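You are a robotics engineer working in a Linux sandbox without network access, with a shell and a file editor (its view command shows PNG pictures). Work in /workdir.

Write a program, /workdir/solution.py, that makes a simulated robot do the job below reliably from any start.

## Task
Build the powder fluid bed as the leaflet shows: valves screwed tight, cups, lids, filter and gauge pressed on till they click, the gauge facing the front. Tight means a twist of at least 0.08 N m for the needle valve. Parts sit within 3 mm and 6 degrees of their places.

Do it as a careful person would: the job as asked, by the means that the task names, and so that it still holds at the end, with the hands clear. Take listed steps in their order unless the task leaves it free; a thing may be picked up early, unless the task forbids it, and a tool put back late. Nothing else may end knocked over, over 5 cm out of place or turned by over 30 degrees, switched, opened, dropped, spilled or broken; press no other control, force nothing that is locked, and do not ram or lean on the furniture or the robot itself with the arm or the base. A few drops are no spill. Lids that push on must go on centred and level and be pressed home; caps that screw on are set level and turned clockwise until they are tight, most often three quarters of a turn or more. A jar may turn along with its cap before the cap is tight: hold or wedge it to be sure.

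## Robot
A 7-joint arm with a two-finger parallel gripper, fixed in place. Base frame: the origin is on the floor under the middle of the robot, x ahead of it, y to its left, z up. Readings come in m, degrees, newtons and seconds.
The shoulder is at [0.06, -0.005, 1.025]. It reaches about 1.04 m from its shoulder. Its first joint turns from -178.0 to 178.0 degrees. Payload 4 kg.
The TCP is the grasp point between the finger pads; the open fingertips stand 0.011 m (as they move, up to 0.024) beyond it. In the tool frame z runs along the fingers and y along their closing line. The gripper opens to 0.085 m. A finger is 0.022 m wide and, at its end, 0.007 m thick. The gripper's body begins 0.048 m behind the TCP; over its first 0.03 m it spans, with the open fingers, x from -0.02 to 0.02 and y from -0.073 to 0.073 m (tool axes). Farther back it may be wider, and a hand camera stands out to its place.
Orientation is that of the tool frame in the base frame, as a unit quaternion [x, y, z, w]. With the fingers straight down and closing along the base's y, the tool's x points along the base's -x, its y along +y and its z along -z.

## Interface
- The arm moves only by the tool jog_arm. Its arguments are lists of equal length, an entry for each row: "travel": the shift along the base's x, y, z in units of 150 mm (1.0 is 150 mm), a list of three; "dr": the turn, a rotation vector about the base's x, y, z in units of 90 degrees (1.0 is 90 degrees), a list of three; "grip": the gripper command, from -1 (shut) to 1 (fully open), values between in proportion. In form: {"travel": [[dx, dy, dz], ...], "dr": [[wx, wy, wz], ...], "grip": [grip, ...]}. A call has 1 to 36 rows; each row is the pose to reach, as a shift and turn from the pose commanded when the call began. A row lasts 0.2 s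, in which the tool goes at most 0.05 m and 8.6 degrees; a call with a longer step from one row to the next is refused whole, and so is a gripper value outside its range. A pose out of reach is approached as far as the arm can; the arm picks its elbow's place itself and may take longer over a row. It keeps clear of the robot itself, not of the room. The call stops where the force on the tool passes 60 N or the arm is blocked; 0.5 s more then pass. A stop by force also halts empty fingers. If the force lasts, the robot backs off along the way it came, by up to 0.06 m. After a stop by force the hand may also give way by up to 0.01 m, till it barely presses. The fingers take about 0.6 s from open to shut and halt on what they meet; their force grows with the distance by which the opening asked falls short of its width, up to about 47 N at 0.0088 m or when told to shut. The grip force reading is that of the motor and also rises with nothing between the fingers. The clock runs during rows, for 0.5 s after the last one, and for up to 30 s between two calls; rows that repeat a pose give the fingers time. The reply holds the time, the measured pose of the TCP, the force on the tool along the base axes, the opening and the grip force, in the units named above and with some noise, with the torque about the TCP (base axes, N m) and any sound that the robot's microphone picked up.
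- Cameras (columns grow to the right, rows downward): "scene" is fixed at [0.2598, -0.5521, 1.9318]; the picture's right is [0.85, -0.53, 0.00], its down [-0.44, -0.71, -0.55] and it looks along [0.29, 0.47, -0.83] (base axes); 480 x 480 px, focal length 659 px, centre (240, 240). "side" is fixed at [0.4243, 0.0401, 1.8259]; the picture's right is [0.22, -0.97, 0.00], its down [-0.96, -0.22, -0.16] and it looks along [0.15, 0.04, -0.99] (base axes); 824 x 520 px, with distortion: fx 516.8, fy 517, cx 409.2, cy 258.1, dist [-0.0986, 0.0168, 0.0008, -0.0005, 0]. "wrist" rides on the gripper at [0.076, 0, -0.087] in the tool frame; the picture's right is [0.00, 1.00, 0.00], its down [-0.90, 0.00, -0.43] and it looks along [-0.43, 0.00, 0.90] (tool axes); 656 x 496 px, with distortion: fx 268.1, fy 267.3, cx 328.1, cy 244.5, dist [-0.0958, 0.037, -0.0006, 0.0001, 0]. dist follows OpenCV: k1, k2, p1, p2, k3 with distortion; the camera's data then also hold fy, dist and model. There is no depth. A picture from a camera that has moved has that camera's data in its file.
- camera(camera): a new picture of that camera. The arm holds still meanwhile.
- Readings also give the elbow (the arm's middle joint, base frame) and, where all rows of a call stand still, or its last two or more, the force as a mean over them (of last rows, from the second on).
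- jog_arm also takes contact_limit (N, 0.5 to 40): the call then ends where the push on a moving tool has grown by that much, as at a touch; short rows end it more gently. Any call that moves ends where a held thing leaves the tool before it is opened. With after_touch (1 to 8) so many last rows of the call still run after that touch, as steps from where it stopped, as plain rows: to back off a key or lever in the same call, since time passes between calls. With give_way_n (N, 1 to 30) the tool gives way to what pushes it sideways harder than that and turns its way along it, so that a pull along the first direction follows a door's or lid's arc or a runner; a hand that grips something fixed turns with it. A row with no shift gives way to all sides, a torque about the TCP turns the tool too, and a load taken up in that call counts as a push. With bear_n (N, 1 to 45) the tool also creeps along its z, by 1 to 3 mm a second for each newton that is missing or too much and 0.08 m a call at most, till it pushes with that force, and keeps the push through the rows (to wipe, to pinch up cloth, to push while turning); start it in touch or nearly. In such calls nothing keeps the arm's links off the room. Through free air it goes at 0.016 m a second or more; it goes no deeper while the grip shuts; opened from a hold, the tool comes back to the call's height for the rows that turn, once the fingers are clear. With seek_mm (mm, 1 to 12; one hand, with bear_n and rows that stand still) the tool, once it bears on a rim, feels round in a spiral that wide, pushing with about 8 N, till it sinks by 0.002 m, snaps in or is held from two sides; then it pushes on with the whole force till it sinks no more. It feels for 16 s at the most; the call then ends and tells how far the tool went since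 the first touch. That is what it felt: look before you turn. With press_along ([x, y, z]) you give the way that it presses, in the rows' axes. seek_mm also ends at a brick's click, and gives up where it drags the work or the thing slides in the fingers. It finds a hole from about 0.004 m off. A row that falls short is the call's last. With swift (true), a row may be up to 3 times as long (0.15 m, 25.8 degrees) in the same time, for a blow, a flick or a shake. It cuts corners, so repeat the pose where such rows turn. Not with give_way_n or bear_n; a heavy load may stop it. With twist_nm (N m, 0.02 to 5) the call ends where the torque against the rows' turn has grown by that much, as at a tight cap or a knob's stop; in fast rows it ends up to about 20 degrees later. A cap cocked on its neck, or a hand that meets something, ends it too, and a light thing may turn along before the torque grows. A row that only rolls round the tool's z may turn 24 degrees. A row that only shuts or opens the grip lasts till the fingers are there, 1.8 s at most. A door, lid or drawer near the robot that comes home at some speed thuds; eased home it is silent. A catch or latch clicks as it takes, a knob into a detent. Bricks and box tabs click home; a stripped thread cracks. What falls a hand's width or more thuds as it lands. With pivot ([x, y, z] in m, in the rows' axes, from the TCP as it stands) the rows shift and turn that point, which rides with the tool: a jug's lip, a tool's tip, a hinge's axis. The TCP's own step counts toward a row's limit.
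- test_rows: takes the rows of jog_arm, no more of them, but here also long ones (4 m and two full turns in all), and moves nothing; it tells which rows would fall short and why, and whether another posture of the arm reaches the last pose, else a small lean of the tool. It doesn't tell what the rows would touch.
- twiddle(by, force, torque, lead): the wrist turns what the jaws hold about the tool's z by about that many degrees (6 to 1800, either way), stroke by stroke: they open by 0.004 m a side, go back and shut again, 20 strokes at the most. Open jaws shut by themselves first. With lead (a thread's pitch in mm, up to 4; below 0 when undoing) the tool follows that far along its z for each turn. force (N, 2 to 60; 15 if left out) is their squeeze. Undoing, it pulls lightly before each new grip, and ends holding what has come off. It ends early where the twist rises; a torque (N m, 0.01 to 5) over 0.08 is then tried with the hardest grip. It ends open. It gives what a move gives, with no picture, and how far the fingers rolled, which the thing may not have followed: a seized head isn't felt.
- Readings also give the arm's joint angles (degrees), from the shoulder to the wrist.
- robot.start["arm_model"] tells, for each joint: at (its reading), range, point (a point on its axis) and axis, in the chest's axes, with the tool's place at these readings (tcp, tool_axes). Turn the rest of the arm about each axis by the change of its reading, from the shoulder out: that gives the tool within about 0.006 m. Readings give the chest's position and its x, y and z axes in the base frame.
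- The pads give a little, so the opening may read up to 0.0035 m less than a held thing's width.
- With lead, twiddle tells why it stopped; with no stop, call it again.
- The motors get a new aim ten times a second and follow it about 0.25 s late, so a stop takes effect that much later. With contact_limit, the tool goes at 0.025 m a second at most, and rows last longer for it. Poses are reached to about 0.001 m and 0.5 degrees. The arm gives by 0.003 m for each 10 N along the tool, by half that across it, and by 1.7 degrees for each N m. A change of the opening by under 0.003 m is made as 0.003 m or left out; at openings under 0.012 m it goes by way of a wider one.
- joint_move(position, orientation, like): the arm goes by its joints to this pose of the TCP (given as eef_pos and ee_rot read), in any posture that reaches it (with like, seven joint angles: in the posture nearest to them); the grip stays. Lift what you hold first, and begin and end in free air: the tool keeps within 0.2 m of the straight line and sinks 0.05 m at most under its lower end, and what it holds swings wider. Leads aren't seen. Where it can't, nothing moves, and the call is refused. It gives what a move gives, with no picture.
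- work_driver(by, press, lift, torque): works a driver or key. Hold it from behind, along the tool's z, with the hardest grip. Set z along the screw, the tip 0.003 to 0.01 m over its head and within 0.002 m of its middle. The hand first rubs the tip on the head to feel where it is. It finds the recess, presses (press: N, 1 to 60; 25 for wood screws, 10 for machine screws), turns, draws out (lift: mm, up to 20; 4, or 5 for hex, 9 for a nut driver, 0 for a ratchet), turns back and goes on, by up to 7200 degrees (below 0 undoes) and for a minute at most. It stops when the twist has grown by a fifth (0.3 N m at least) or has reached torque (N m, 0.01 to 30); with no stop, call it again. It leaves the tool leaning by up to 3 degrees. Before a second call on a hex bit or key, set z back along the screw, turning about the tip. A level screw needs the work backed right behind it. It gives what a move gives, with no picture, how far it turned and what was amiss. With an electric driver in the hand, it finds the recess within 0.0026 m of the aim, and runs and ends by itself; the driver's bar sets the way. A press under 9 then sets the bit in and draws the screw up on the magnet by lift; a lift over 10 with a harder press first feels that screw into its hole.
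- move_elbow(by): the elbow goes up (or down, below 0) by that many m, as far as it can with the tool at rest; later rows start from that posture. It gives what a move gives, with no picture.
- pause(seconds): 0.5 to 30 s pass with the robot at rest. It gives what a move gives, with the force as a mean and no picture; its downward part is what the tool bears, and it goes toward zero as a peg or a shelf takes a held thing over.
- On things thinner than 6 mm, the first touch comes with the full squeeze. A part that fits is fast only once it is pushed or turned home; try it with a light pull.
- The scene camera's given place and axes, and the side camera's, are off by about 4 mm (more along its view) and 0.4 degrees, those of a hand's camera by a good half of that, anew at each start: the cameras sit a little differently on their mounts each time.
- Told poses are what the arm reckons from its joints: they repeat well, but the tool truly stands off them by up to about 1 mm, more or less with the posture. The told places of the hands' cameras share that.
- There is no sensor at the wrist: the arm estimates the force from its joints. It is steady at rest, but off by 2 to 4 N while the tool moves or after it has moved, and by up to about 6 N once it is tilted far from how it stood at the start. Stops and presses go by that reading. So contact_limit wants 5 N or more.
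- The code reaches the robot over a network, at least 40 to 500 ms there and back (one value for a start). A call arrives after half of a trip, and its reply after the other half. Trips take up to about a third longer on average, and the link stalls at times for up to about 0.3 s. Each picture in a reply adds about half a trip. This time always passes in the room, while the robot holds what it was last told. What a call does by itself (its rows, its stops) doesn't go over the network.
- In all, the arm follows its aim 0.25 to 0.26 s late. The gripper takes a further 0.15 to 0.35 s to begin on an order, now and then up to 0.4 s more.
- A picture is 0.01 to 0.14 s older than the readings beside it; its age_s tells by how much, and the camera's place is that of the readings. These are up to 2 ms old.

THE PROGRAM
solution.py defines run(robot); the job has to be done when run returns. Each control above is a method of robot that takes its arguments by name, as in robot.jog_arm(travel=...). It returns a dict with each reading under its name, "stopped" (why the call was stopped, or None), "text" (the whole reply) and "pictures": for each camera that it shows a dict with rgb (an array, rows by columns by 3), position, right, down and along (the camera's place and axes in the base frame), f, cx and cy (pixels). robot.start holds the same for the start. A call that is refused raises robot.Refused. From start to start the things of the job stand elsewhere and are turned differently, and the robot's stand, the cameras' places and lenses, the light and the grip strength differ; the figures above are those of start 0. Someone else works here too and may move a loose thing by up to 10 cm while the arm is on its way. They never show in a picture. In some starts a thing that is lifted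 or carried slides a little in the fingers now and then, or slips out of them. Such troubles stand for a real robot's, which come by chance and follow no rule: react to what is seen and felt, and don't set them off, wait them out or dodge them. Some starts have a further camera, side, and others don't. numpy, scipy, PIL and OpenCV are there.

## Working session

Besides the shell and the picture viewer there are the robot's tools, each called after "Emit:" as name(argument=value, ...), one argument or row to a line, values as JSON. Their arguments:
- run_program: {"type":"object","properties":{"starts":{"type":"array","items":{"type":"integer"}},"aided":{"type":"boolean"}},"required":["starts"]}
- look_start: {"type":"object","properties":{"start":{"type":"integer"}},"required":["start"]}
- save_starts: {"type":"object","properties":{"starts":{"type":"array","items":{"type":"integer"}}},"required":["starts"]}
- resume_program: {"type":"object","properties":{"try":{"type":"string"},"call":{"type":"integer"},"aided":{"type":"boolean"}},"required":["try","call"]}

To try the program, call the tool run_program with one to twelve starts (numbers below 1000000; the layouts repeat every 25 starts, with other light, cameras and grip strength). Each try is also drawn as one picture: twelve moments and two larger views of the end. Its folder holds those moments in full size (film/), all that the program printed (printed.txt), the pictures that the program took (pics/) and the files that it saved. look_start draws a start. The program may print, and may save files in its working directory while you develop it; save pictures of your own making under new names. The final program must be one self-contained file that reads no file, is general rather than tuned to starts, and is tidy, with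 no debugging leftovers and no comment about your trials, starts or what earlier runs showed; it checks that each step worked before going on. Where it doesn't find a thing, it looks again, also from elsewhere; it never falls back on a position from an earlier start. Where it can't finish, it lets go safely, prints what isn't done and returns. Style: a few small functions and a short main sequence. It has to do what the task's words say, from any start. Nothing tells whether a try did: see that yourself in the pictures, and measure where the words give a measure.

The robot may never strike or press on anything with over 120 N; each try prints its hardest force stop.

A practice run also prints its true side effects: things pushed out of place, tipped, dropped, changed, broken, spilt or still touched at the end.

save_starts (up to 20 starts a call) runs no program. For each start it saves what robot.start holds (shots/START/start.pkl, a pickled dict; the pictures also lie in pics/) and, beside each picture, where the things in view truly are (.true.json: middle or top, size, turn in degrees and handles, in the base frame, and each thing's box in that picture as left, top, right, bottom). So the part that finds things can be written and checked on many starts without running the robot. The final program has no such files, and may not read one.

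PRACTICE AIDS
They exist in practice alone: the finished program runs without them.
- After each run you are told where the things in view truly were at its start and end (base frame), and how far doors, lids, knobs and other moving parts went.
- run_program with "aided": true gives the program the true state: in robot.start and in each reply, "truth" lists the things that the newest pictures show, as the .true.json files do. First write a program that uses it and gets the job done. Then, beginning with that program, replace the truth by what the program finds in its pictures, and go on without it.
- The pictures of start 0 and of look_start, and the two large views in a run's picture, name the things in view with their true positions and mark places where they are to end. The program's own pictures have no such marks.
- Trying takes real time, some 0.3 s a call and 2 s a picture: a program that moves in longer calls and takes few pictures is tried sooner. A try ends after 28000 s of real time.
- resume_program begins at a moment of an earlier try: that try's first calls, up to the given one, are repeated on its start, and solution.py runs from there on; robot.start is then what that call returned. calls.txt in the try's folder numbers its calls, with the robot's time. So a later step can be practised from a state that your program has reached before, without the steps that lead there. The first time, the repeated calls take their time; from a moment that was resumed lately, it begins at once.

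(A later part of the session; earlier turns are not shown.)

```bash
cd /workdir; ls; ls src dev; wc -l src/*.py; cat build.py
```

```text
build.py
dev
pics
runs
shots
solution.py
src
start0
v
dev:
__pycache__
ba.pkl
ba.py
col.pkl
col.py
core.py
crop.py
dv.py
exp.py
hand0.py
hook.py
io_.py
kin.py
motion0.py
motion1.py
prof.py
t_col.py
t_find.py
t_find0.py
t_see.py
tri.py
x_collect.py

src:
a_head.py
b_shapes.py
c_models.py
d_view.py
e_match.py
f_find.py
g_arm.py
   58 src/a_head.py
  152 src/b_shapes.py
   81 src/c_models.py
  106 src/d_view.py
  151 src/e_match.py
  154 src/f_find.py
  116 src/g_arm.py
  818 total
import glob,sys
src=''.join(open(f).read() for f in sorted(glob.glob('/workdir/src/*.py')))
open('/workdir/dev/core.py','w').write(src)
if len(sys.argv)>1: open('/workdir/solution.py','w').write(src+''.join('\n\n'+open(f).read() for f in sys.argv[1:] if f!='final'))
```

```bash
cd /workdir; cat src/a_head.py src/b_shapes.py src/c_models.py src/d_view.py
```

```text
"""Builds the powder fluid bed: valves, discs, cups, lids, then filter and gauge."""
import itertools
import re
from dataclasses import dataclass
from functools import lru_cache

import cv2
import numpy as np
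from scipy.spatial.transform import Rotation

MM = 0.001
X, Y, Z = np.eye(3)


# ---------------------------------------------------------------- poses (4 x 4 matrices)

def unit(v):
    return np.asarray(v, float) / np.maximum(np.linalg.norm(v, axis=-1, keepdims=True), 1e-12)


def dist(a, b=0.0):
    return np.linalg.norm(np.asarray(a, float) - b, axis=-1)


def angle(a, b):
    return np.degrees(np.arccos(np.clip(np.sum(unit(a) * unit(b), axis=-1), -1, 1)))


def pose(position=(0, 0, 0), axes=np.eye(3)):
    result = np.eye(4)
    result[:3, :3], result[:3, 3] = axes, position
    return result


def spin(axis, degrees):
    return pose(axes=Rotation.from_rotvec(unit(axis) * degrees, degrees=True).as_matrix())


def inverse(frame):
    return pose(-frame[:3, :3].T @ frame[:3, 3], frame[:3, :3].T)


def apply(frame, points):
    return np.asarray(points, float) @ frame[:3, :3].T + frame[:3, 3]


def shifted(frame, by):
    return pose(by) @ frame


def rotation_between(start, end):
    return Rotation.from_matrix(end[:3, :3] @ start[:3, :3].T).as_rotvec(degrees=True)


def nudged(frame, step, about):
    """The frame shifted by step[:3] and turned by step[3:] (radians) about a point."""
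    turned = pose(about + step[:3], Rotation.from_rotvec(step[3:]).as_matrix())
    return turned @ pose(-about) @ frame


# ---------------------------------------------------------------- shapes

class Round:
    """A solid of revolution. Its profile runs from the bottom round the outside to the top,
    as (radius, height, colour) in mm; a colour is that of the band that ends at its point."""
    CELL, MARGIN = 0.25 * MM, 16 * MM

    def __init__(self, profile, frame=np.eye(4)):
        self.frame, self.back = frame, inverse(frame)
        self.corners = np.array([point[:2] for point in profile], float) * MM
        self.colours = [point[2] for point in profile[1:]]
        self.normals = unit(np.diff(self.corners, axis=0)[:, ::-1] * [1, -1])
        self.table = self._tabulate()

    def _tabulate(self):
        self.low = np.array([0, self.corners[:, 1].min() - self.MARGIN])
        high = self.corners.max(0) + self.MARGIN
        grid = np.stack(np.meshgrid(*(np.arange(a, b, self.CELL) for a, b in zip(self.low, high)),
                                    indexing="ij"), -1)
        gap, inside = np.inf, False
        for a, b in zip(self.corners, self.corners[1:]):
            share = np.clip((grid - a) @ (b - a) / dist(b, a) ** 2, 0, 1)
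            gap = np.minimum(gap, dist(grid, a + share[..., None] * (b - a)))
            if a[1] != b[1]:
                crossing = a[0] + (grid[..., 1] - a[1]) * (b[0] - a[0]) / (b[1] - a[1])
                inside ^= ((a[1] > grid[..., 1]) != (b[1] > grid[..., 1])) & (grid[..., 0] < crossing)
        return np.where(inside, -gap, gap)

    def distance(self, points):
        local = apply(self.back, points)
        cell = np.stack([np.hypot(local[..., 0], local[..., 1]), local[..., 2] - self.low[1]]) / self.CELL
        row, column = (np.clip(c + 0.5, 0, n - 1).astype(int) for c, n in zip(cell, self.table.shape))
        beyond = np.maximum(np.hypot(cell[0] - row, cell[1] - column) - 1, 0) * self.CELL
        return self.table[row, column] + beyond

    def _at(self, radius, height, turn):
        """Vectors with these radial and axial parts at these angles, in the shape's axes."""
        parts = np.broadcast_arrays(radius * np.cos(turn), radius * np.sin(turn), height)
        return np.stack(parts, -1) @ self.frame[:3, :3].T

    def skin(self, spacing):
        """Yields points, normals and colour for each band."""
        for a, b, normal, colour in zip(self.corners, self.corners[1:], self.normals, self.colours):
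            rings = max(1, round(dist(a, b) / spacing))
            for k in range(rings):
                spot = a + (b - a) * (k + 0.5) / rings
                count = max(3, round(2 * np.pi * spot[0] * dist(a, b) / rings / spacing ** 2))
                turn = np.arange(count) * 2 * np.pi / count + k
                yield self._at(*spot, turn) + self.frame[:3, 3], self._at(*normal, turn), colour

    def outline(self, eye, spacing):
        """Yields the edges that face the eye: points, tangents, and for either side of them
        a direction into the surface and its colour (None where the surface turns away)."""
        local = apply(self.back, eye)
        origin = self.frame[:3, 3]
        for k, (corner, normal, colour) in enumerate(zip(self.corners, self.normals, self.colours)):
            along = self.corners[k + 1] - corner
            if corner[0] > 0 and k > 0:
                count = max(8, round(2 * np.pi * corner[0] / spacing))
                turn = np.arange(count) * 2 * np.pi / count
                points = self._at(*corner, turn) + origin
                before, after = (np.sum(self._at(*n, turn) * unit(eye - points), -1) > 0.03
                                 for n in (self.normals[k - 1], normal))
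                convex = self.normals[k - 1] @ along < 0
                crease = self.colours[k - 1] != colour or self.normals[k - 1] @ normal < 0.6
                rows = ((before & after & crease, along, colour, self.colours[k - 1]),
                        (after & ~before & convex, along, colour, None),
                        (before & ~after & convex, self.corners[k - 1] - corner, self.colours[k - 1], None))
                for chosen, inward, inner, outer in rows:
                    if chosen.any():
                        at = turn[chosen]
                        yield points[chosen], self._at(1, 0, at + np.pi / 2), self._at(*unit(inward), at), inner, outer
            if normal[0] > 0.1:
                cosine = (normal @ corner - normal[1] * local[2]) / (normal[0] * np.hypot(*local[:2]) + 1e-9)
                count = round(dist(along) / spacing)
                if abs(cosine) < 1 and count:
                    spots = corner + along * ((np.arange(count) + 0.5) / count)[:, None]
                    for side in (-1, 1):
                        turn = np.full(count, np.arctan2(local[1], local[0]) + side * np.arccos(cosine))
                        yield (self._at(*spots.T, turn) + origin, self._at(*unit(along), turn),
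                               self._at(-1, 0, turn), colour, None)


class Block:
    """An upright box between two corners, given in mm. Its colour is that of its top."""

    def __init__(self, low, high, colour=None):
        self.low, self.high, self.colour = np.array(low) * MM, np.array(high) * MM, colour

    def distance(self, points):
        over = np.maximum(self.low - points, points - self.high)
        return dist(np.maximum(over, 0)) + np.minimum(over.max(-1), 0)

    def entry(self, eye, rays):
        """How far each ray goes until it enters the box."""
        ends = (np.array([self.low, self.high])[:, None] - eye) / (rays + 1e-12)
        near, far = ends.min(0).max(-1), ends.max(0).min(-1)
        return np.where((0 < near) & (near < far), near, np.inf)

    def skin(self, spacing):
        ticks = [np.linspace(a, b, 2 + int((b - a) / spacing)) for a, b in zip(self.low, self.high)]
        grid = np.stack(np.meshgrid(*ticks), -1).reshape(-1, 3)
        for axis, (end, sign) in itertools.product(range(3), ((self.low, -1), (self.high, 1))):
            points = grid[np.isclose(grid[:, axis], end[axis])]
            yield points, np.tile(sign * np.eye(3)[axis], (len(points), 1)), self.colour

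    def outline(self, eye, spacing):
        for axis, (end, sign) in itertools.product(range(2), ((self.low, 1), (self.high, -1))):
            ticks = np.arange(self.low[1 - axis] + spacing, self.high[1 - axis], 3 * spacing)
            points = np.tile(self.high, (len(ticks), 1))
            points[:, axis], points[:, 1 - axis] = end[axis], ticks
            tangent, inward = (np.tile(v, (len(ticks), 1)) for v in (np.eye(3)[1 - axis], sign * np.eye(3)[axis]))
            if self.colour and len(ticks):
                yield points, tangent, inward, self.colour, None


class Shape:
    """A rigid thing made of solids, in a frame of its own."""

    def __init__(self, *solids, spacing=2.5 * MM):
        self.solids, self.spacing = solids, spacing
        bands = [band for solid in solids for band in solid.skin(spacing)]
        points, normals = (np.vstack([band[k] for band in bands]) for k in range(2))
        colours = np.concatenate([[band[2]] * len(band[0]) for band in bands])
        bare = self.distance(points + MM * normals) > 0.3 * MM
        self.points, self.normals, self.colours = points[bare], normals[bare], colours[bare]
        self.middle = (self.points.min(0) + self.points.max(0)) / 2
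        self.radius = dist(self.points, self.middle).max() + MM

    def distance(self, points):
        return np.min([solid.distance(points) for solid in self.solids], axis=0)

    def hides(self, points, eye, margin=-0.3 * MM):
        """Which of the points this shape hides from the eye (both in the shape's frame)."""
        rays, hidden = unit(eye - points), np.zeros(len(points), bool)
        depth, alive = np.full(len(points), 0.8 * MM), np.arange(len(points))
        while len(alive):
            gap = self.distance(points[alive] + depth[alive, None] * rays[alive])
            hidden[alive] = gap < margin
            depth[alive] += np.maximum(gap, 1.2 * MM)
            limit = np.minimum(dist(points[alive], self.middle) + self.radius, dist(points[alive], eye) - 25 * MM)
            alive = alive[~hidden[alive] & (depth[alive] < limit)]
        return hidden

    def outline(self, eye):
        edges = [edge for solid in self.solids for edge in solid.outline(eye, self.spacing)]
        arrays = [np.vstack([edge[k] for edge in edges]) for k in range(3)]
        arrays += [np.concatenate([[edge[k]] * len(edge[0]) for edge in edges]) for k in (3, 4)]
        seen = ~self.hides(arrays[0], eye)
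        return [array[seen] for array in arrays]


# ---------------------------------------------------------------- the kit and the hand, in mm

HUES = ("purple", "orange", "green")
SOCKETS = {hue: (x, 30) for hue, x in zip(HUES, (-56, 30, 116))}
VALVE_PORTS = [(x, -41) for x, _ in SOCKETS.values()]
PORTS = {"filter": (-130, -36), "gauge": (-130, 35)}
RACK_HOLES = [(-45, 80), (45, 80), (-60, -68), (0, -68), (60, -68)]
PEDESTALS = [(-66, -68), (0, -68), (66, -68)]
BOARD_TOP, RACK_TOP, PEDESTAL_TOP, PORT_TOP, STEM = 12, 27, 18, 38, 12


def at(spot, height=0):
    return pose(np.array([*spot, height]) * MM)


def turned(colour, *corners):
    return [(radius, height, colour) for radius, height in corners]


def cup_shape(hue):
    return Shape(Round(turned("white", (21.5, 0), (25.5, 0), (25.5, 27), (24.8, 29)) + turned(hue, (24.8, 64))
                       + turned("white", (24.8, 72), (20.7, 72))
                       + turned("hollow", (20.7, 27), (15.5, 27), (15.5, 23), (21.5, 23), (21.5, 0))))


def base_shape():
    sockets = [Round(turned(hue, (0, 24), (27.2, 24), (27.2, 33.3), (20.8, 33.3))
                     + turned("grey", (20.8, 49.6), (18.4, 49.6), (18.4, 46), (3.9, 46))
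                     + turned("black", (0, 46)), at(spot)) for hue, spot in SOCKETS.items()]
    ports = [Round(turned("brass", (0, 24), (9, 24), (9, 37.8), (5.2, 37.8), (4.1, 36.3))
                   + turned("hollow", (4.1, 25), (0, 25)), at(spot)) for spot in VALVE_PORTS + list(PORTS.values())]
    return Shape(Block((-160, -70, 0), (160, 70, 24)), *sockets, *ports, spacing=3.5 * MM)


def board_shape(*solids):
    return Shape(Block((-100, -110, 0), (100, 110, BOARD_TOP), "wood"),
                 Block((-45, -106, 0), (45, -92, BOARD_TOP + 0.5), "paper"), *solids, spacing=4 * MM)


SHAPES = {
    "valve": Shape(Round(turned("brass", (0, 0), (1.6, 0), (3.4, 2.5), (3.4, 12), (7, 12), (7, 20))
                         + turned("black", (12.7, 20), (12.7, 34), (0, 34))), spacing=1.5 * MM),
    "disc": Shape(Round(turned("cream", (0, 0), (16.8, 0), (16.8, 10), (0, 10))), spacing=2 * MM),
    "filter": Shape(Round(turned("brass", (0, 0), (2.7, 0), (3.6, 1.2), (3.6, 12), (6.8, 12), (6.8, 18))
                          + turned("blue", (12.6, 18), (13.9, 19.3), (13.9, 53.7), (12.6, 55), (3.2, 55))
                          + turned("brass", (3.2, 60), (2.2, 67), (0, 67))), spacing=2 * MM),
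    "gauge": Shape(Round(turned("brass", (0, 0), (2.6, 0), (3.4, 1.2), (3.4, 12), (6.6, 12), (6.6, 17.5),
                                (4.8, 17.5), (4.8, 27), (0, 27))),
                   Round(turned("black", (0, -10), (19.9, -10), (19.9, 10), (18.3, 10)) + turned("white", (0, 10)),
                         at((0, 0), 45) @ spin(X, 90)), spacing=2 * MM),
    **{f"{hue} cup": cup_shape(hue) for hue in HUES},
    **{f"{hue} lid": Shape(Round(turned(hue, (0, 0), (19.5, 0), (19.5, 6.5), (25.9, 6.5), (25.9, 11.8),
                                        (8.7, 11.8), (8.7, 26.6), (0, 26.6)))) for hue in HUES},
    "base": base_shape(),
    "rack board": board_shape(*(Block((-85, y - 11, 0), (85, y + 11, RACK_TOP), "wood") for y in (-68, 80))),
    "cup board": board_shape(*(Round(turned("wood", (0, 0), (12, 0), (12, PEDESTAL_TOP), (0, PEDESTAL_TOP)), at(spot))
                               for spot in PEDESTALS)),
    "leaflet": Shape(Block((-210, 0, -3), (210, 292, 0), "paper"), spacing=10 * MM),
}


def fingertip(opening):
    """How far the fingertips stand beyond the TCP."""
    return np.sqrt(0.0575 ** 2 - (opening / 2 - 0.0055) ** 2) - 0.0330


@lru_cache(maxsize=None)
def hand_shape(opening_mm):
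    half, tip = opening_mm / 2, fingertip(opening_mm * MM) / MM
    finger = [((-11, half, tip - 37.5), (11, half + 7.3, tip)),
              ((-8, half + 4, tip - 40), (8, half + 11, tip - 10)),
              ((-8, half + 4, tip - 44), (8, half + 15, tip - 26)),
              ((-18, half + 2, tip - 60), (18, half + 16, tip - 38)),
              ((-14, half + 2, tip - 60), (14, half + 32, tip - 44))]
    mirrored = [((a, -e, c), (d, -b, f)) for (a, b, c), (d, e, f) in finger]
    body = [((-20, -73, -100), (20, 73, -49)), ((-37, -38, -145), (37, 38, -72)),
            ((-62, -20, -135), (-30, 20, -88)), ((60, -18, -122), (106, 18, -76)),
            ((30, -50, -178), (88, 50, -140)), ((-46, -46, -330), (46, 46, -145))]
    return Shape(*(Block(*corners) for corners in finger + mirrored + body), spacing=6 * MM)


# ---------------------------------------------------------------- pictures

TABLE = 0.74
ANY_HUE = (-9, 369)
COLOURS = {  # ranges of hue, saturation and brightness, with the grey of the table as 1
    "purple": ((245, 295), (0.28, 9), (0.3, 9)),
    "orange": ((8, 28), (0.48, 9), (0.5, 9)),
    "green": ((65, 115), (0.35, 9), (0.25, 9)),
    "blue": ((205, 235), (0.33, 9), (0.3, 9)),
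    "brass": ((32, 52), (0.48, 9), (0.3, 9)),
    "wood": ((28, 41), (0.33, 0.55), (0.6, 2.2)),
    "cream": ((36, 56), (0.22, 0.335), (1.1, 9)),
    "white": ((10, 70), (0.035, 0.21), (0.6, 9)),
    "paper": ((10, 70), (0.045, 0.2), (1.0, 9)),
    "black": (ANY_HUE, (-9, 0.26), (-9, 0.66)),
    "grey": (ANY_HUE, (-9, 0.12), (0.55, 1.5)),
}
SOFTNESS = (4, 0.04, 0.15)


class View:
    """A picture of the hand camera. The mount is the measured correction of its told place."""

    def __init__(self, picture, tool, opening, mount, cast=None):
        self.told = pose(picture["position"], np.column_stack([picture[k] for k in ("right", "down", "along")]))
        self.lens = np.array([[picture["f"], 0, picture["cx"]], [0, picture.get("fy", picture["f"]), picture["cy"]],
                              [0, 0, 1]])
        self.distortion = np.array(picture.get("dist", np.zeros(5)), float)
        self.rgb, self.tool, self.layers = picture["rgb"].astype(np.float32), tool, {}
        self.size = np.array(self.rgb.shape[1::-1])
        self.remount(mount)
        grid = np.stack(np.meshgrid(*(np.arange(1.5, n, 4) for n in self.size)), -1)
        self.hand_depth = self._hand_depth(grid, opening)
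        self.free = np.isinf(self.hand_depth)
        self._balance(grid.reshape(-1, 2).astype(int), cast)

    def remount(self, mount):
        self.frame = self.told @ mount
        self.eye = self.frame[:3, 3]

    def _hand_depth(self, grid, opening):
        rays, eye = self.rays(grid) @ self.tool[:3, :3], apply(inverse(self.tool), self.eye)
        depth = np.min([block.entry(eye, rays) for block in hand_shape(round(opening / MM)).solids], axis=0)
        depth = cv2.erode(np.minimum(depth, 9).reshape(grid.shape[:2]), np.ones((3, 3)))
        return cv2.resize(np.where(depth < 9, depth, np.inf), tuple(self.size), interpolation=cv2.INTER_NEAREST)

    def _balance(self, grid, cast):
        """Evens out colour cast and brightness, so that the table is a neutral 1."""
        smooth = cv2.GaussianBlur(self.rgb, (0, 0), 0.7)
        free = self.free[grid[:, 1], grid[:, 0]]
        middle = free & np.all(np.abs(self.on_level(grid, TABLE)[:, :2] - [0.67, 0]) < [0.2, 0.55], -1)
        pixels = smooth[tuple(grid[middle if middle.sum() > 1000 else free].T[::-1])]
        self.cast = np.ones(3) if cast is None else cast
        for limit in (0.25, 0.1) if cast is None else (0.1,):
            even = pixels / self.cast
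            saturation = 1 - even.min(1) / (even.max(1) + 1e-6)
            plain = (saturation <= max(limit, np.percentile(saturation, 5))) & (even.max(1) > 0.4 * np.median(even))
            grey = np.median(pixels[plain], axis=0)
            self.cast = grey / grey.mean() if cast is None else cast
        self.even = (smooth / (self.cast * grey.mean())).astype(np.float32)
        self.hsv = cv2.cvtColor(self.even, cv2.COLOR_RGB2HSV)

    def layer(self, colour):
        """How much each pixel has this colour, from 0 to 1."""
        if colour not in self.layers:
            result = np.ones(self.hsv.shape[:2], np.float32)
            for channel, (low, high), soft in zip(cv2.split(self.hsv), COLOURS[colour], SOFTNESS):
                result *= np.clip(0.5 + np.minimum(channel - low, high - channel) / soft, 0, 1)
            self.layers[colour] = result
        return self.layers[colour]

    def project(self, points, frame=None):
        local = apply(inverse(self.frame if frame is None else frame), points)
        flat = np.clip(local[..., :2] / np.maximum(local[..., 2:], 1e-4), -1.7, 1.7)
        k1, k2, p1, p2, k3 = self.distortion
        square = np.sum(flat ** 2, -1, keepdims=True)
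        bent = flat * (1 + square * (k1 + square * (k2 + square * k3)) + 2 * (flat @ [p2, p1])[..., None])
        return (bent + square * [p2, p1]) * np.diag(self.lens)[:2] + self.lens[:2, 2]

    def rays(self, pixels):
        flat = cv2.undistortPoints(np.reshape(pixels, (-1, 1, 2)).astype(float), self.lens, self.distortion)[:, 0]
        return unit(np.column_stack([flat, np.ones(len(flat))])) @ self.frame[:3, :3].T

    def on_level(self, pixels, height):
        rays = self.rays(pixels)
        return self.eye + rays * (height - self.eye[2]) / np.minimum(rays[:, 2:], -1e-3)

    def sees(self, points, others=()):
        pixels = self.project(points)
        seen = np.all((pixels > 4) & (pixels < self.size - 5), -1) & ((points - self.eye) @ self.frame[:3, 2] > 0)
        column, row = np.clip(pixels, 0, self.size - 1).astype(int).T
        seen &= dist(points, self.eye) < self.hand_depth[row, column]
        for thing in others:
            if seen.any():
                rays, offset = unit(points - self.eye), thing.middle - self.eye
                near = np.flatnonzero(seen & (dist(np.cross(rays, offset)) < thing.shape.radius))
                back = inverse(thing.frame)
                seen[near] = ~thing.shape.hides(apply(back, points[near]), apply(back, self.eye))
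        return seen


def sample(image, pixels):
    flat = np.asarray(pixels, np.float32).reshape(len(pixels), -1, 2)
    return cv2.remap(image, flat, None, cv2.INTER_LINEAR).reshape(*pixels.shape[:-1], *image.shape[2:])
```

```bash
cd /workdir; cat src/e_match.py src/f_find.py
```

```text
# ---------------------------------------------------------------- fitting shapes to pictures

FINE, WIDE = (2.5, 1.5), (7, 5, 3.5, 2.5, 1.5)


@dataclass(eq=False)
class Thing:
    name: str
    frame: np.ndarray
    mounted: bool = False

    @property
    def shape(self):
        return SHAPES[self.name]

    @property
    def kind(self):
        return self.name.split()[-1]

    @property
    def middle(self):
        return apply(self.frame, self.shape.middle)

    @property
    def skin(self):
        return apply(self.frame, self.shape.points)

    def distance(self, points):
        return self.shape.distance(apply(inverse(self.frame), points))


def share_of(view, colours, pixels):
    """For each row of pixels, how much they have the colour of that row."""
    result = np.full(pixels.shape[:-1], 0.5)
    for colour in set(colours) & set(COLOURS):
        result[colours == colour] = sample(view.layer(colour), pixels[colours == colour])
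    return result


def visible_outline(view, thing, others):
    outline = thing.shape.outline(apply(inverse(thing.frame), view.eye))
    seen = view.sees(apply(thing.frame, outline[0]), others)
    return [part[seen] for part in outline]


def match_edges(view, frame, outline, reach):
    """For each point of an outline: the nearest fitting edge, its normal and its strength."""
    points, tangents, inward, inner, outer = outline
    pixels = view.project(apply(frame, points))
    along, into = (view.project(apply(frame, points + 0.1 * MM * way)) - pixels for way in (tangents, inward))
    normals = unit(along)[:, ::-1] * [1, -1]
    normals *= np.where(np.sum(normals * into, -1, keepdims=True) < 0, -1, 1)
    steps = np.arange(-reach - 2, reach + 2.1, 0.5)
    spots = pixels[:, None] + steps[:, None] * normals[:, None]
    profile, share = sample(view.even, spots), share_of(view, inner, spots)
    slope = dist(profile[:, 4:], profile[:, :-4])
    before, here, after, steps = slope[:, 1:-3], slope[:, 2:-2], slope[:, 3:-1], steps[4:-4]
    merit = ((here >= before) & (here > after)) * np.sqrt(np.minimum(here, 0.6)) * np.exp(-(steps / reach) ** 2)
    merit *= (0.4 + share[:, 8:]) * (1 - 0.6 * share[:, :-8] * (inner != outer)[:, None])
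    best = np.arange(len(points)), merit.argmax(1)
    offset = steps[best[1]] + 0.25 * (before - after)[best] / np.minimum((before - 2 * here + after)[best], -1e-6)
    strength = (merit[best] > 0) * np.clip((here[best] - 0.04) / 0.1, 0, 1)
    return pixels + np.clip(offset, -reach, reach)[:, None] * normals, normals, strength


def edge_equations(view, frame, points, match, about, tolerance):
    """Weighted linear equations for a shift and a turn of the frame about a point."""
    targets, normals, strength = match
    points = apply(frame, points)
    pixels = view.project(points)
    errors = np.sum((targets - pixels) * normals, -1)
    slopes = np.sum((view.project(points[:, None] + 1e-5 * np.eye(3)) - pixels[:, None]) * normals[:, None], -1) / 1e-5
    weights = np.sqrt(strength * min(1, 60 / len(points))) / (1 + (errors / tolerance) ** 2) / (0.3 + 0.2 * tolerance)
    return weights[:, None] * np.hstack([slopes, np.cross(points - about, slopes)]), weights * errors


def play(shift_mm, turn_degrees, axes=np.eye(3)):
    """How far a pose may plausibly be off, along and about three axes."""
    sizes = np.r_[np.ones(3) * shift_mm * MM, np.ones(3) * np.radians(turn_degrees)]
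    return np.kron(np.eye(2), axes) * sizes


def fit(thing, views, others, freedom, reaches=WIDE):
    """Moves the thing, within its freedom, until its outline lies on the edges in the pictures."""
    start, centre, state = thing.frame, thing.middle, np.zeros(6)
    for number, reach in enumerate(reaches):
        if number % 2 == 0:
            outlines = [(view, visible_outline(view, thing, others)) for view in views]
        matches = [(view, outline[0], match_edges(view, thing.frame, outline, reach))
                   for view, outline in outlines if len(outline[0]) > 5]
        for _ in range(3 if matches else 0):
            rows, errors = map(np.concatenate, zip(*(
                edge_equations(view, thing.frame, points, match, thing.middle, 0.6 * reach)
                for view, points, match in matches)))
            rows = rows @ freedom
            state += np.linalg.solve(rows.T @ rows + np.eye(6), rows.T @ errors - state)
            thing.frame = nudged(start, freedom @ state, centre)


def calibrated_mount(base, views):
    """Fits the base and the camera's place on the hand together, from views that differ in roll."""
    start, state = base.frame, np.zeros(12)
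    sizes = np.r_[np.diag(play((20, 20, 0.01), (0.01, 0.01, 5))), np.diag(play((2, 2, 3), 0.4))]
    for reach in (9, 7) + WIDE + FINE:
        outlines = [visible_outline(view, base, ()) for view in views]
        matches = [(view, outline[0], match_edges(view, base.frame, outline, reach))
                   for view, outline in zip(views, outlines) if len(outline[0]) > 5]
        for _ in range(3):
            normal, push = np.eye(12), -state
            for view, points, match in matches:
                rows, errors = edge_equations(view, base.frame, points, match, base.frame[:3, 3], 0.6 * reach)
                own, _ = edge_equations(view, base.frame, points, match, view.eye, 0.6 * reach)
                rows = np.hstack([rows, -own @ np.kron(np.eye(2), view.frame[:3, :3])]) * sizes * 2
                normal, push = normal + rows.T @ rows, push + rows.T @ errors * 2
            state = state + np.linalg.solve(normal, push)
            base.frame = nudged(start, (state * sizes)[:6], start[:3, 3])
            mount = nudged(np.eye(4), (state * sizes)[6:], np.zeros(3))
            for view in views:
                view.remount(mount)
    return mount


def painted(view, things, most=250):
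    """What a picture would show of these things: points, their colours and the pixels each stands for."""
    points, colours = np.vstack([t.skin for t in things]), np.concatenate([t.shape.colours for t in things])
    normals = np.vstack([t.shape.normals @ t.frame[:3, :3].T for t in things])
    depth = dist(points, view.eye)
    order = np.argsort(depth)
    order = order[np.sum(normals * (view.eye - points), -1)[order] > 0]
    cell = 1.3 * things[0].shape.spacing * view.lens[0, 0] / max((things[0].middle - view.eye) @ view.frame[:3, 2], 0.05)
    front = order[np.unique(view.project(points[order]) // cell @ [1, 4096], return_index=True)[1]]
    front = front[np.isin(colours[front], list(COLOURS))]
    stride = 1 + len(front) // most
    return points[front[::stride]], colours[front[::stride]], stride * cell ** 2


def agreement(thing, views, others):
    """The shares of its outline and of its colours that the pictures confirm, and of it that is in sight."""
    edges, colours, sight = [np.zeros(0)], [np.zeros(0)], 0
    for view in views:
        points, names, _ = painted(view, [thing])
        seen = view.sees(points, others)
        outline = visible_outline(view, thing, others)
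        if seen.sum() > 5 and len(outline[0]) > 5:
            targets, _, strength = match_edges(view, thing.frame, outline, 2.5)
            edges.append(strength * (dist(targets, view.project(apply(thing.frame, outline[0]))) < 1.3))
            colours.append(share_of(view, names[seen], view.project(points[seen])[:, None])[:, 0])
            sight = max(sight, seen.mean())
    return (np.concatenate(edges).mean(), np.concatenate(colours).mean(), sight) if sight else (0, 0, 0)


# ---------------------------------------------------------------- searching pictures for things

UPRIGHT, LYING, INVERTED = np.eye(4), spin(X, 90), spin(X, 180)
EVIDENCE = {"white": 0.4, "grey": 0.2}


@dataclass
class Looks:
    """How to search for a kind of thing: a telling colour (None for its own hue), the least and most
    area of a patch of it in square mm, and the ways it can rest, each with the step of its heading."""
    colour: str
    area: tuple
    rests: list


LOOKS = {
    "base": Looks("orange", (150, 3500), [(UPRIGHT, 5)]),
    "leaflet": Looks("paper", (15e3, 1e6), [(spin(X, 65), 6)]),
    "board": Looks("wood", (12e3, 7e4), [(UPRIGHT, 6)]),
    "cup": Looks(None, (150, 4500), [(UPRIGHT, 360), (LYING, 12), (INVERTED, 360)]),
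    "filter": Looks("blue", (200, 2500), [(UPRIGHT, 360), (LYING, 15)]),
    "lid": Looks(None, (400, 4500), [(UPRIGHT, 360), (INVERTED, 360), (spin(X, 139), 30), (spin(X, 46), 30)]),
    "gauge": Looks("black", (100, 4000), [(UPRIGHT, 15), (LYING, 15), (spin(X, -90), 15), (spin(Y, 112), 15),
                                          (spin(Y, -112), 15)]),
    "valve": Looks("black", (150, 2000), [(UPRIGHT, 360), (LYING, 15), (INVERTED, 360)]),
    "disc": Looks("cream", (250, 2500), [(UPRIGHT, 360), (LYING, 15)]),
}


def in_workspace(point):
    return 0.33 < point[0] < 1.15 and abs(point[1]) < 0.7


def unexplained(view, known):
    """A mask of the pixels that neither the hand nor a known thing accounts for."""
    mask = view.free.astype(np.float32)
    for thing in known:
        if thing.kind != "board" and view.sees(thing.skin[::20]).any():
            points, _, area = painted(view, [thing], most=10 ** 6)
            for pixel in view.project(points).round().astype(int).tolist():
                cv2.circle(mask, pixel, round(area ** 0.5), 0, -1)
    return mask


def patches(masks, colour, area):
    """The middles of unexplained patches of a colour, each from the view that shows it best."""
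    found, kept = [], []
    for view, mask in masks.items():
        picked = cv2.morphologyEx((view.layer(colour) * mask > 0.4).astype(np.uint8), cv2.MORPH_OPEN, np.ones((2, 2)))
        _, labels, stats, middles = cv2.connectedComponentsWithStats(picked)
        cut = set(labels[cv2.erode(view.free.astype(np.uint8), np.ones((5, 5)), borderValue=0) == 0])
        for label in 1 + np.flatnonzero(stats[1:, cv2.CC_STAT_AREA] > 12):
            spot, right, below = view.on_level(middles[label] + [[0, 0], [1, 0], [0, 1]], TABLE + 0.03)
            size = stats[label, cv2.CC_STAT_AREA] * dist(np.cross(right - spot, below - spot)) / MM ** 2
            if area[0] < size < area[1] and in_workspace(spot):
                found.append((dist(spot, view.eye) + (label in cut), view, middles[label], spot, size ** 0.5 * MM))
    for _, view, pixel, spot, size in sorted(found, key=lambda patch: patch[0]):
        if all(dist(spot, other) > 0.5 * max(size, 0.03) for _, _, other in kept):
            kept.append((view, pixel, spot))
    return kept[:14]


def colour_support(masks, things, shifts):
    """For each shift of the things: the area in square mm that shows their colours, less that which does not."""
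    total = np.zeros(len(shifts))
    for view, mask in masks.items():
        points, colours, area = painted(view, things)
        pixels = view.project(points[:, None] + shifts)
        weights = np.array([EVIDENCE.get(colour, 1) for colour in colours])[:, None] * sample(mask, pixels)
        scale = (things[0].middle - view.eye) @ view.frame[:3, 2] / view.lens[0, 0] / MM
        total += np.sum(weights * (share_of(view, colours, pixels) - 0.35), 0) * area * scale ** 2
    return total / len(masks)


def guesses(name, riders, colour, view, pixel, masks):
    """The resting poses that explain a patch best. Riders are things fixed to it, given in its frame."""
    shape, found = SHAPES[name], []
    grid = np.array(list(itertools.product(range(-2, 3), range(-2, 3), [0]))) * max(3.5 * MM, shape.radius / 16)
    levels = (0, 0.013, 0.025) if shape.radius < 0.1 else (0,)

    def best_of(frame, shifts):
        group = [Thing(name, frame)] + [Thing(rider.name, frame @ rider.frame) for rider in riders]
        support = colour_support(masks, group, shifts)
        return support.max(), shifted(frame, shifts[support.argmax()])

    def anchored(frame):
        frame = shifted(frame, Z * (TABLE - apply(frame, shape.points)[:, 2].min()))
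        frame[:2, 3] = (view.on_level(pixel, TABLE + 0.03)[0] - apply(frame, shape.middle))[:2]
        points, colours, _ = painted(view, [Thing(name, frame)])
        anchor = (points[colours == colour] if colour in colours else points).mean(0)
        lifts = [view.on_level(pixel, anchor[2] + level)[0] - anchor for level in levels]
        return best_of(shifted(frame, lifts[0]), np.vstack([grid + lift - lifts[0] for lift in lifts]))

    def climbed(guess, step):
        for _ in range(6):
            middle = apply(guess[1], shape.middle)
            turns = [nudged(guess[1], np.r_[0, 0, 0, Z * np.radians(turn)], middle) for turn in {0, step % 360, -step % 360}]
            better = max((best_of(frame, grid / 2) for frame in turns), key=lambda other: other[0])
            if better[0] <= guess[0] + 0.01 * abs(guess[0]):
                break
            guess = better
        return guess

    for rest, step in LOOKS[name.split()[-1]].rests:
        tried = [anchored(spin(Z, heading) @ rest) for heading in range(0, 360, step)]
        peaks = [guess for before, guess, after in zip(tried[-1:] + tried, tried, tried[1:] + tried)
                 if guess[0] >= max(before[0], after[0], 0)]
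        found += [(guess, step) for guess in peaks]
    found = [climbed(guess, step // 2 if step < 360 else 0) for guess, step in sorted(found, key=lambda f: -f[0][0])[:5]]
    return [frame for support, frame in found if support > 0.6 * max(guess[0] for guess in found)]


def candidates(name, riders, masks, known):
    """Scored poses at which the pictures show a thing."""
    looks = LOOKS[name.split()[-1]]
    colour = looks.colour or name.split()[0]
    freedom = play(5, 8) if SHAPES[name].radius < 0.1 else play((15, 15, 0.5), (0.02, 0.02, 6))
    for view, pixel, spot in patches(masks, colour, looks.area):
        near = sorted((other for other in masks if other is view or other.sees(spot[None])[0]),
                      key=lambda other: (other is not view, dist(other.eye, spot)))[:4]
        shown = {other: masks[other] for other in near}
        for frame in guesses(name, riders, colour, view, pixel, shown):
            thing = Thing(name, frame)
            others = known + [Thing(rider.name, frame @ rider.frame) for rider in riders]
            fit(thing, near, others, freedom)
            edges, colours, _ = agreement(thing, near, others)
            support = colour_support(shown, [thing], np.zeros((1, 3)))[0]
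            thing.info = (round(edges, 2), round(colours, 2), round(support), len(near))
            if edges > 0.3 and support > 0:
                yield support * edges ** 2, thing


def overlap(one, other):
    """How deep two things would stand in each other."""
    if dist(one.middle, other.middle) > one.shape.radius + other.shape.radius:
        return 0
    return -min(one.distance(other.skin[::3]).min(), other.distance(one.skin[::3]).min())


def search(names, views, known, riders=()):
    """Finds as many of the named things as the pictures show, besides those known."""
    names, found = list(names), []
    masks = {view: unexplained(view, known) for view in views}
    scored = [entry for name in sorted(set(names)) for entry in candidates(name, riders, masks, known)]
    for _, thing in sorted(scored, key=lambda entry: -entry[0]):
        if thing.name in names and all(dist(thing.middle, other.middle) > 0.5 * max(thing.shape.radius, other.shape.radius) for other in found):
            names.remove(thing.name)
            found.append(thing)
        else:
            REJECTED.append(thing)
    return found
REJECTED = []
```

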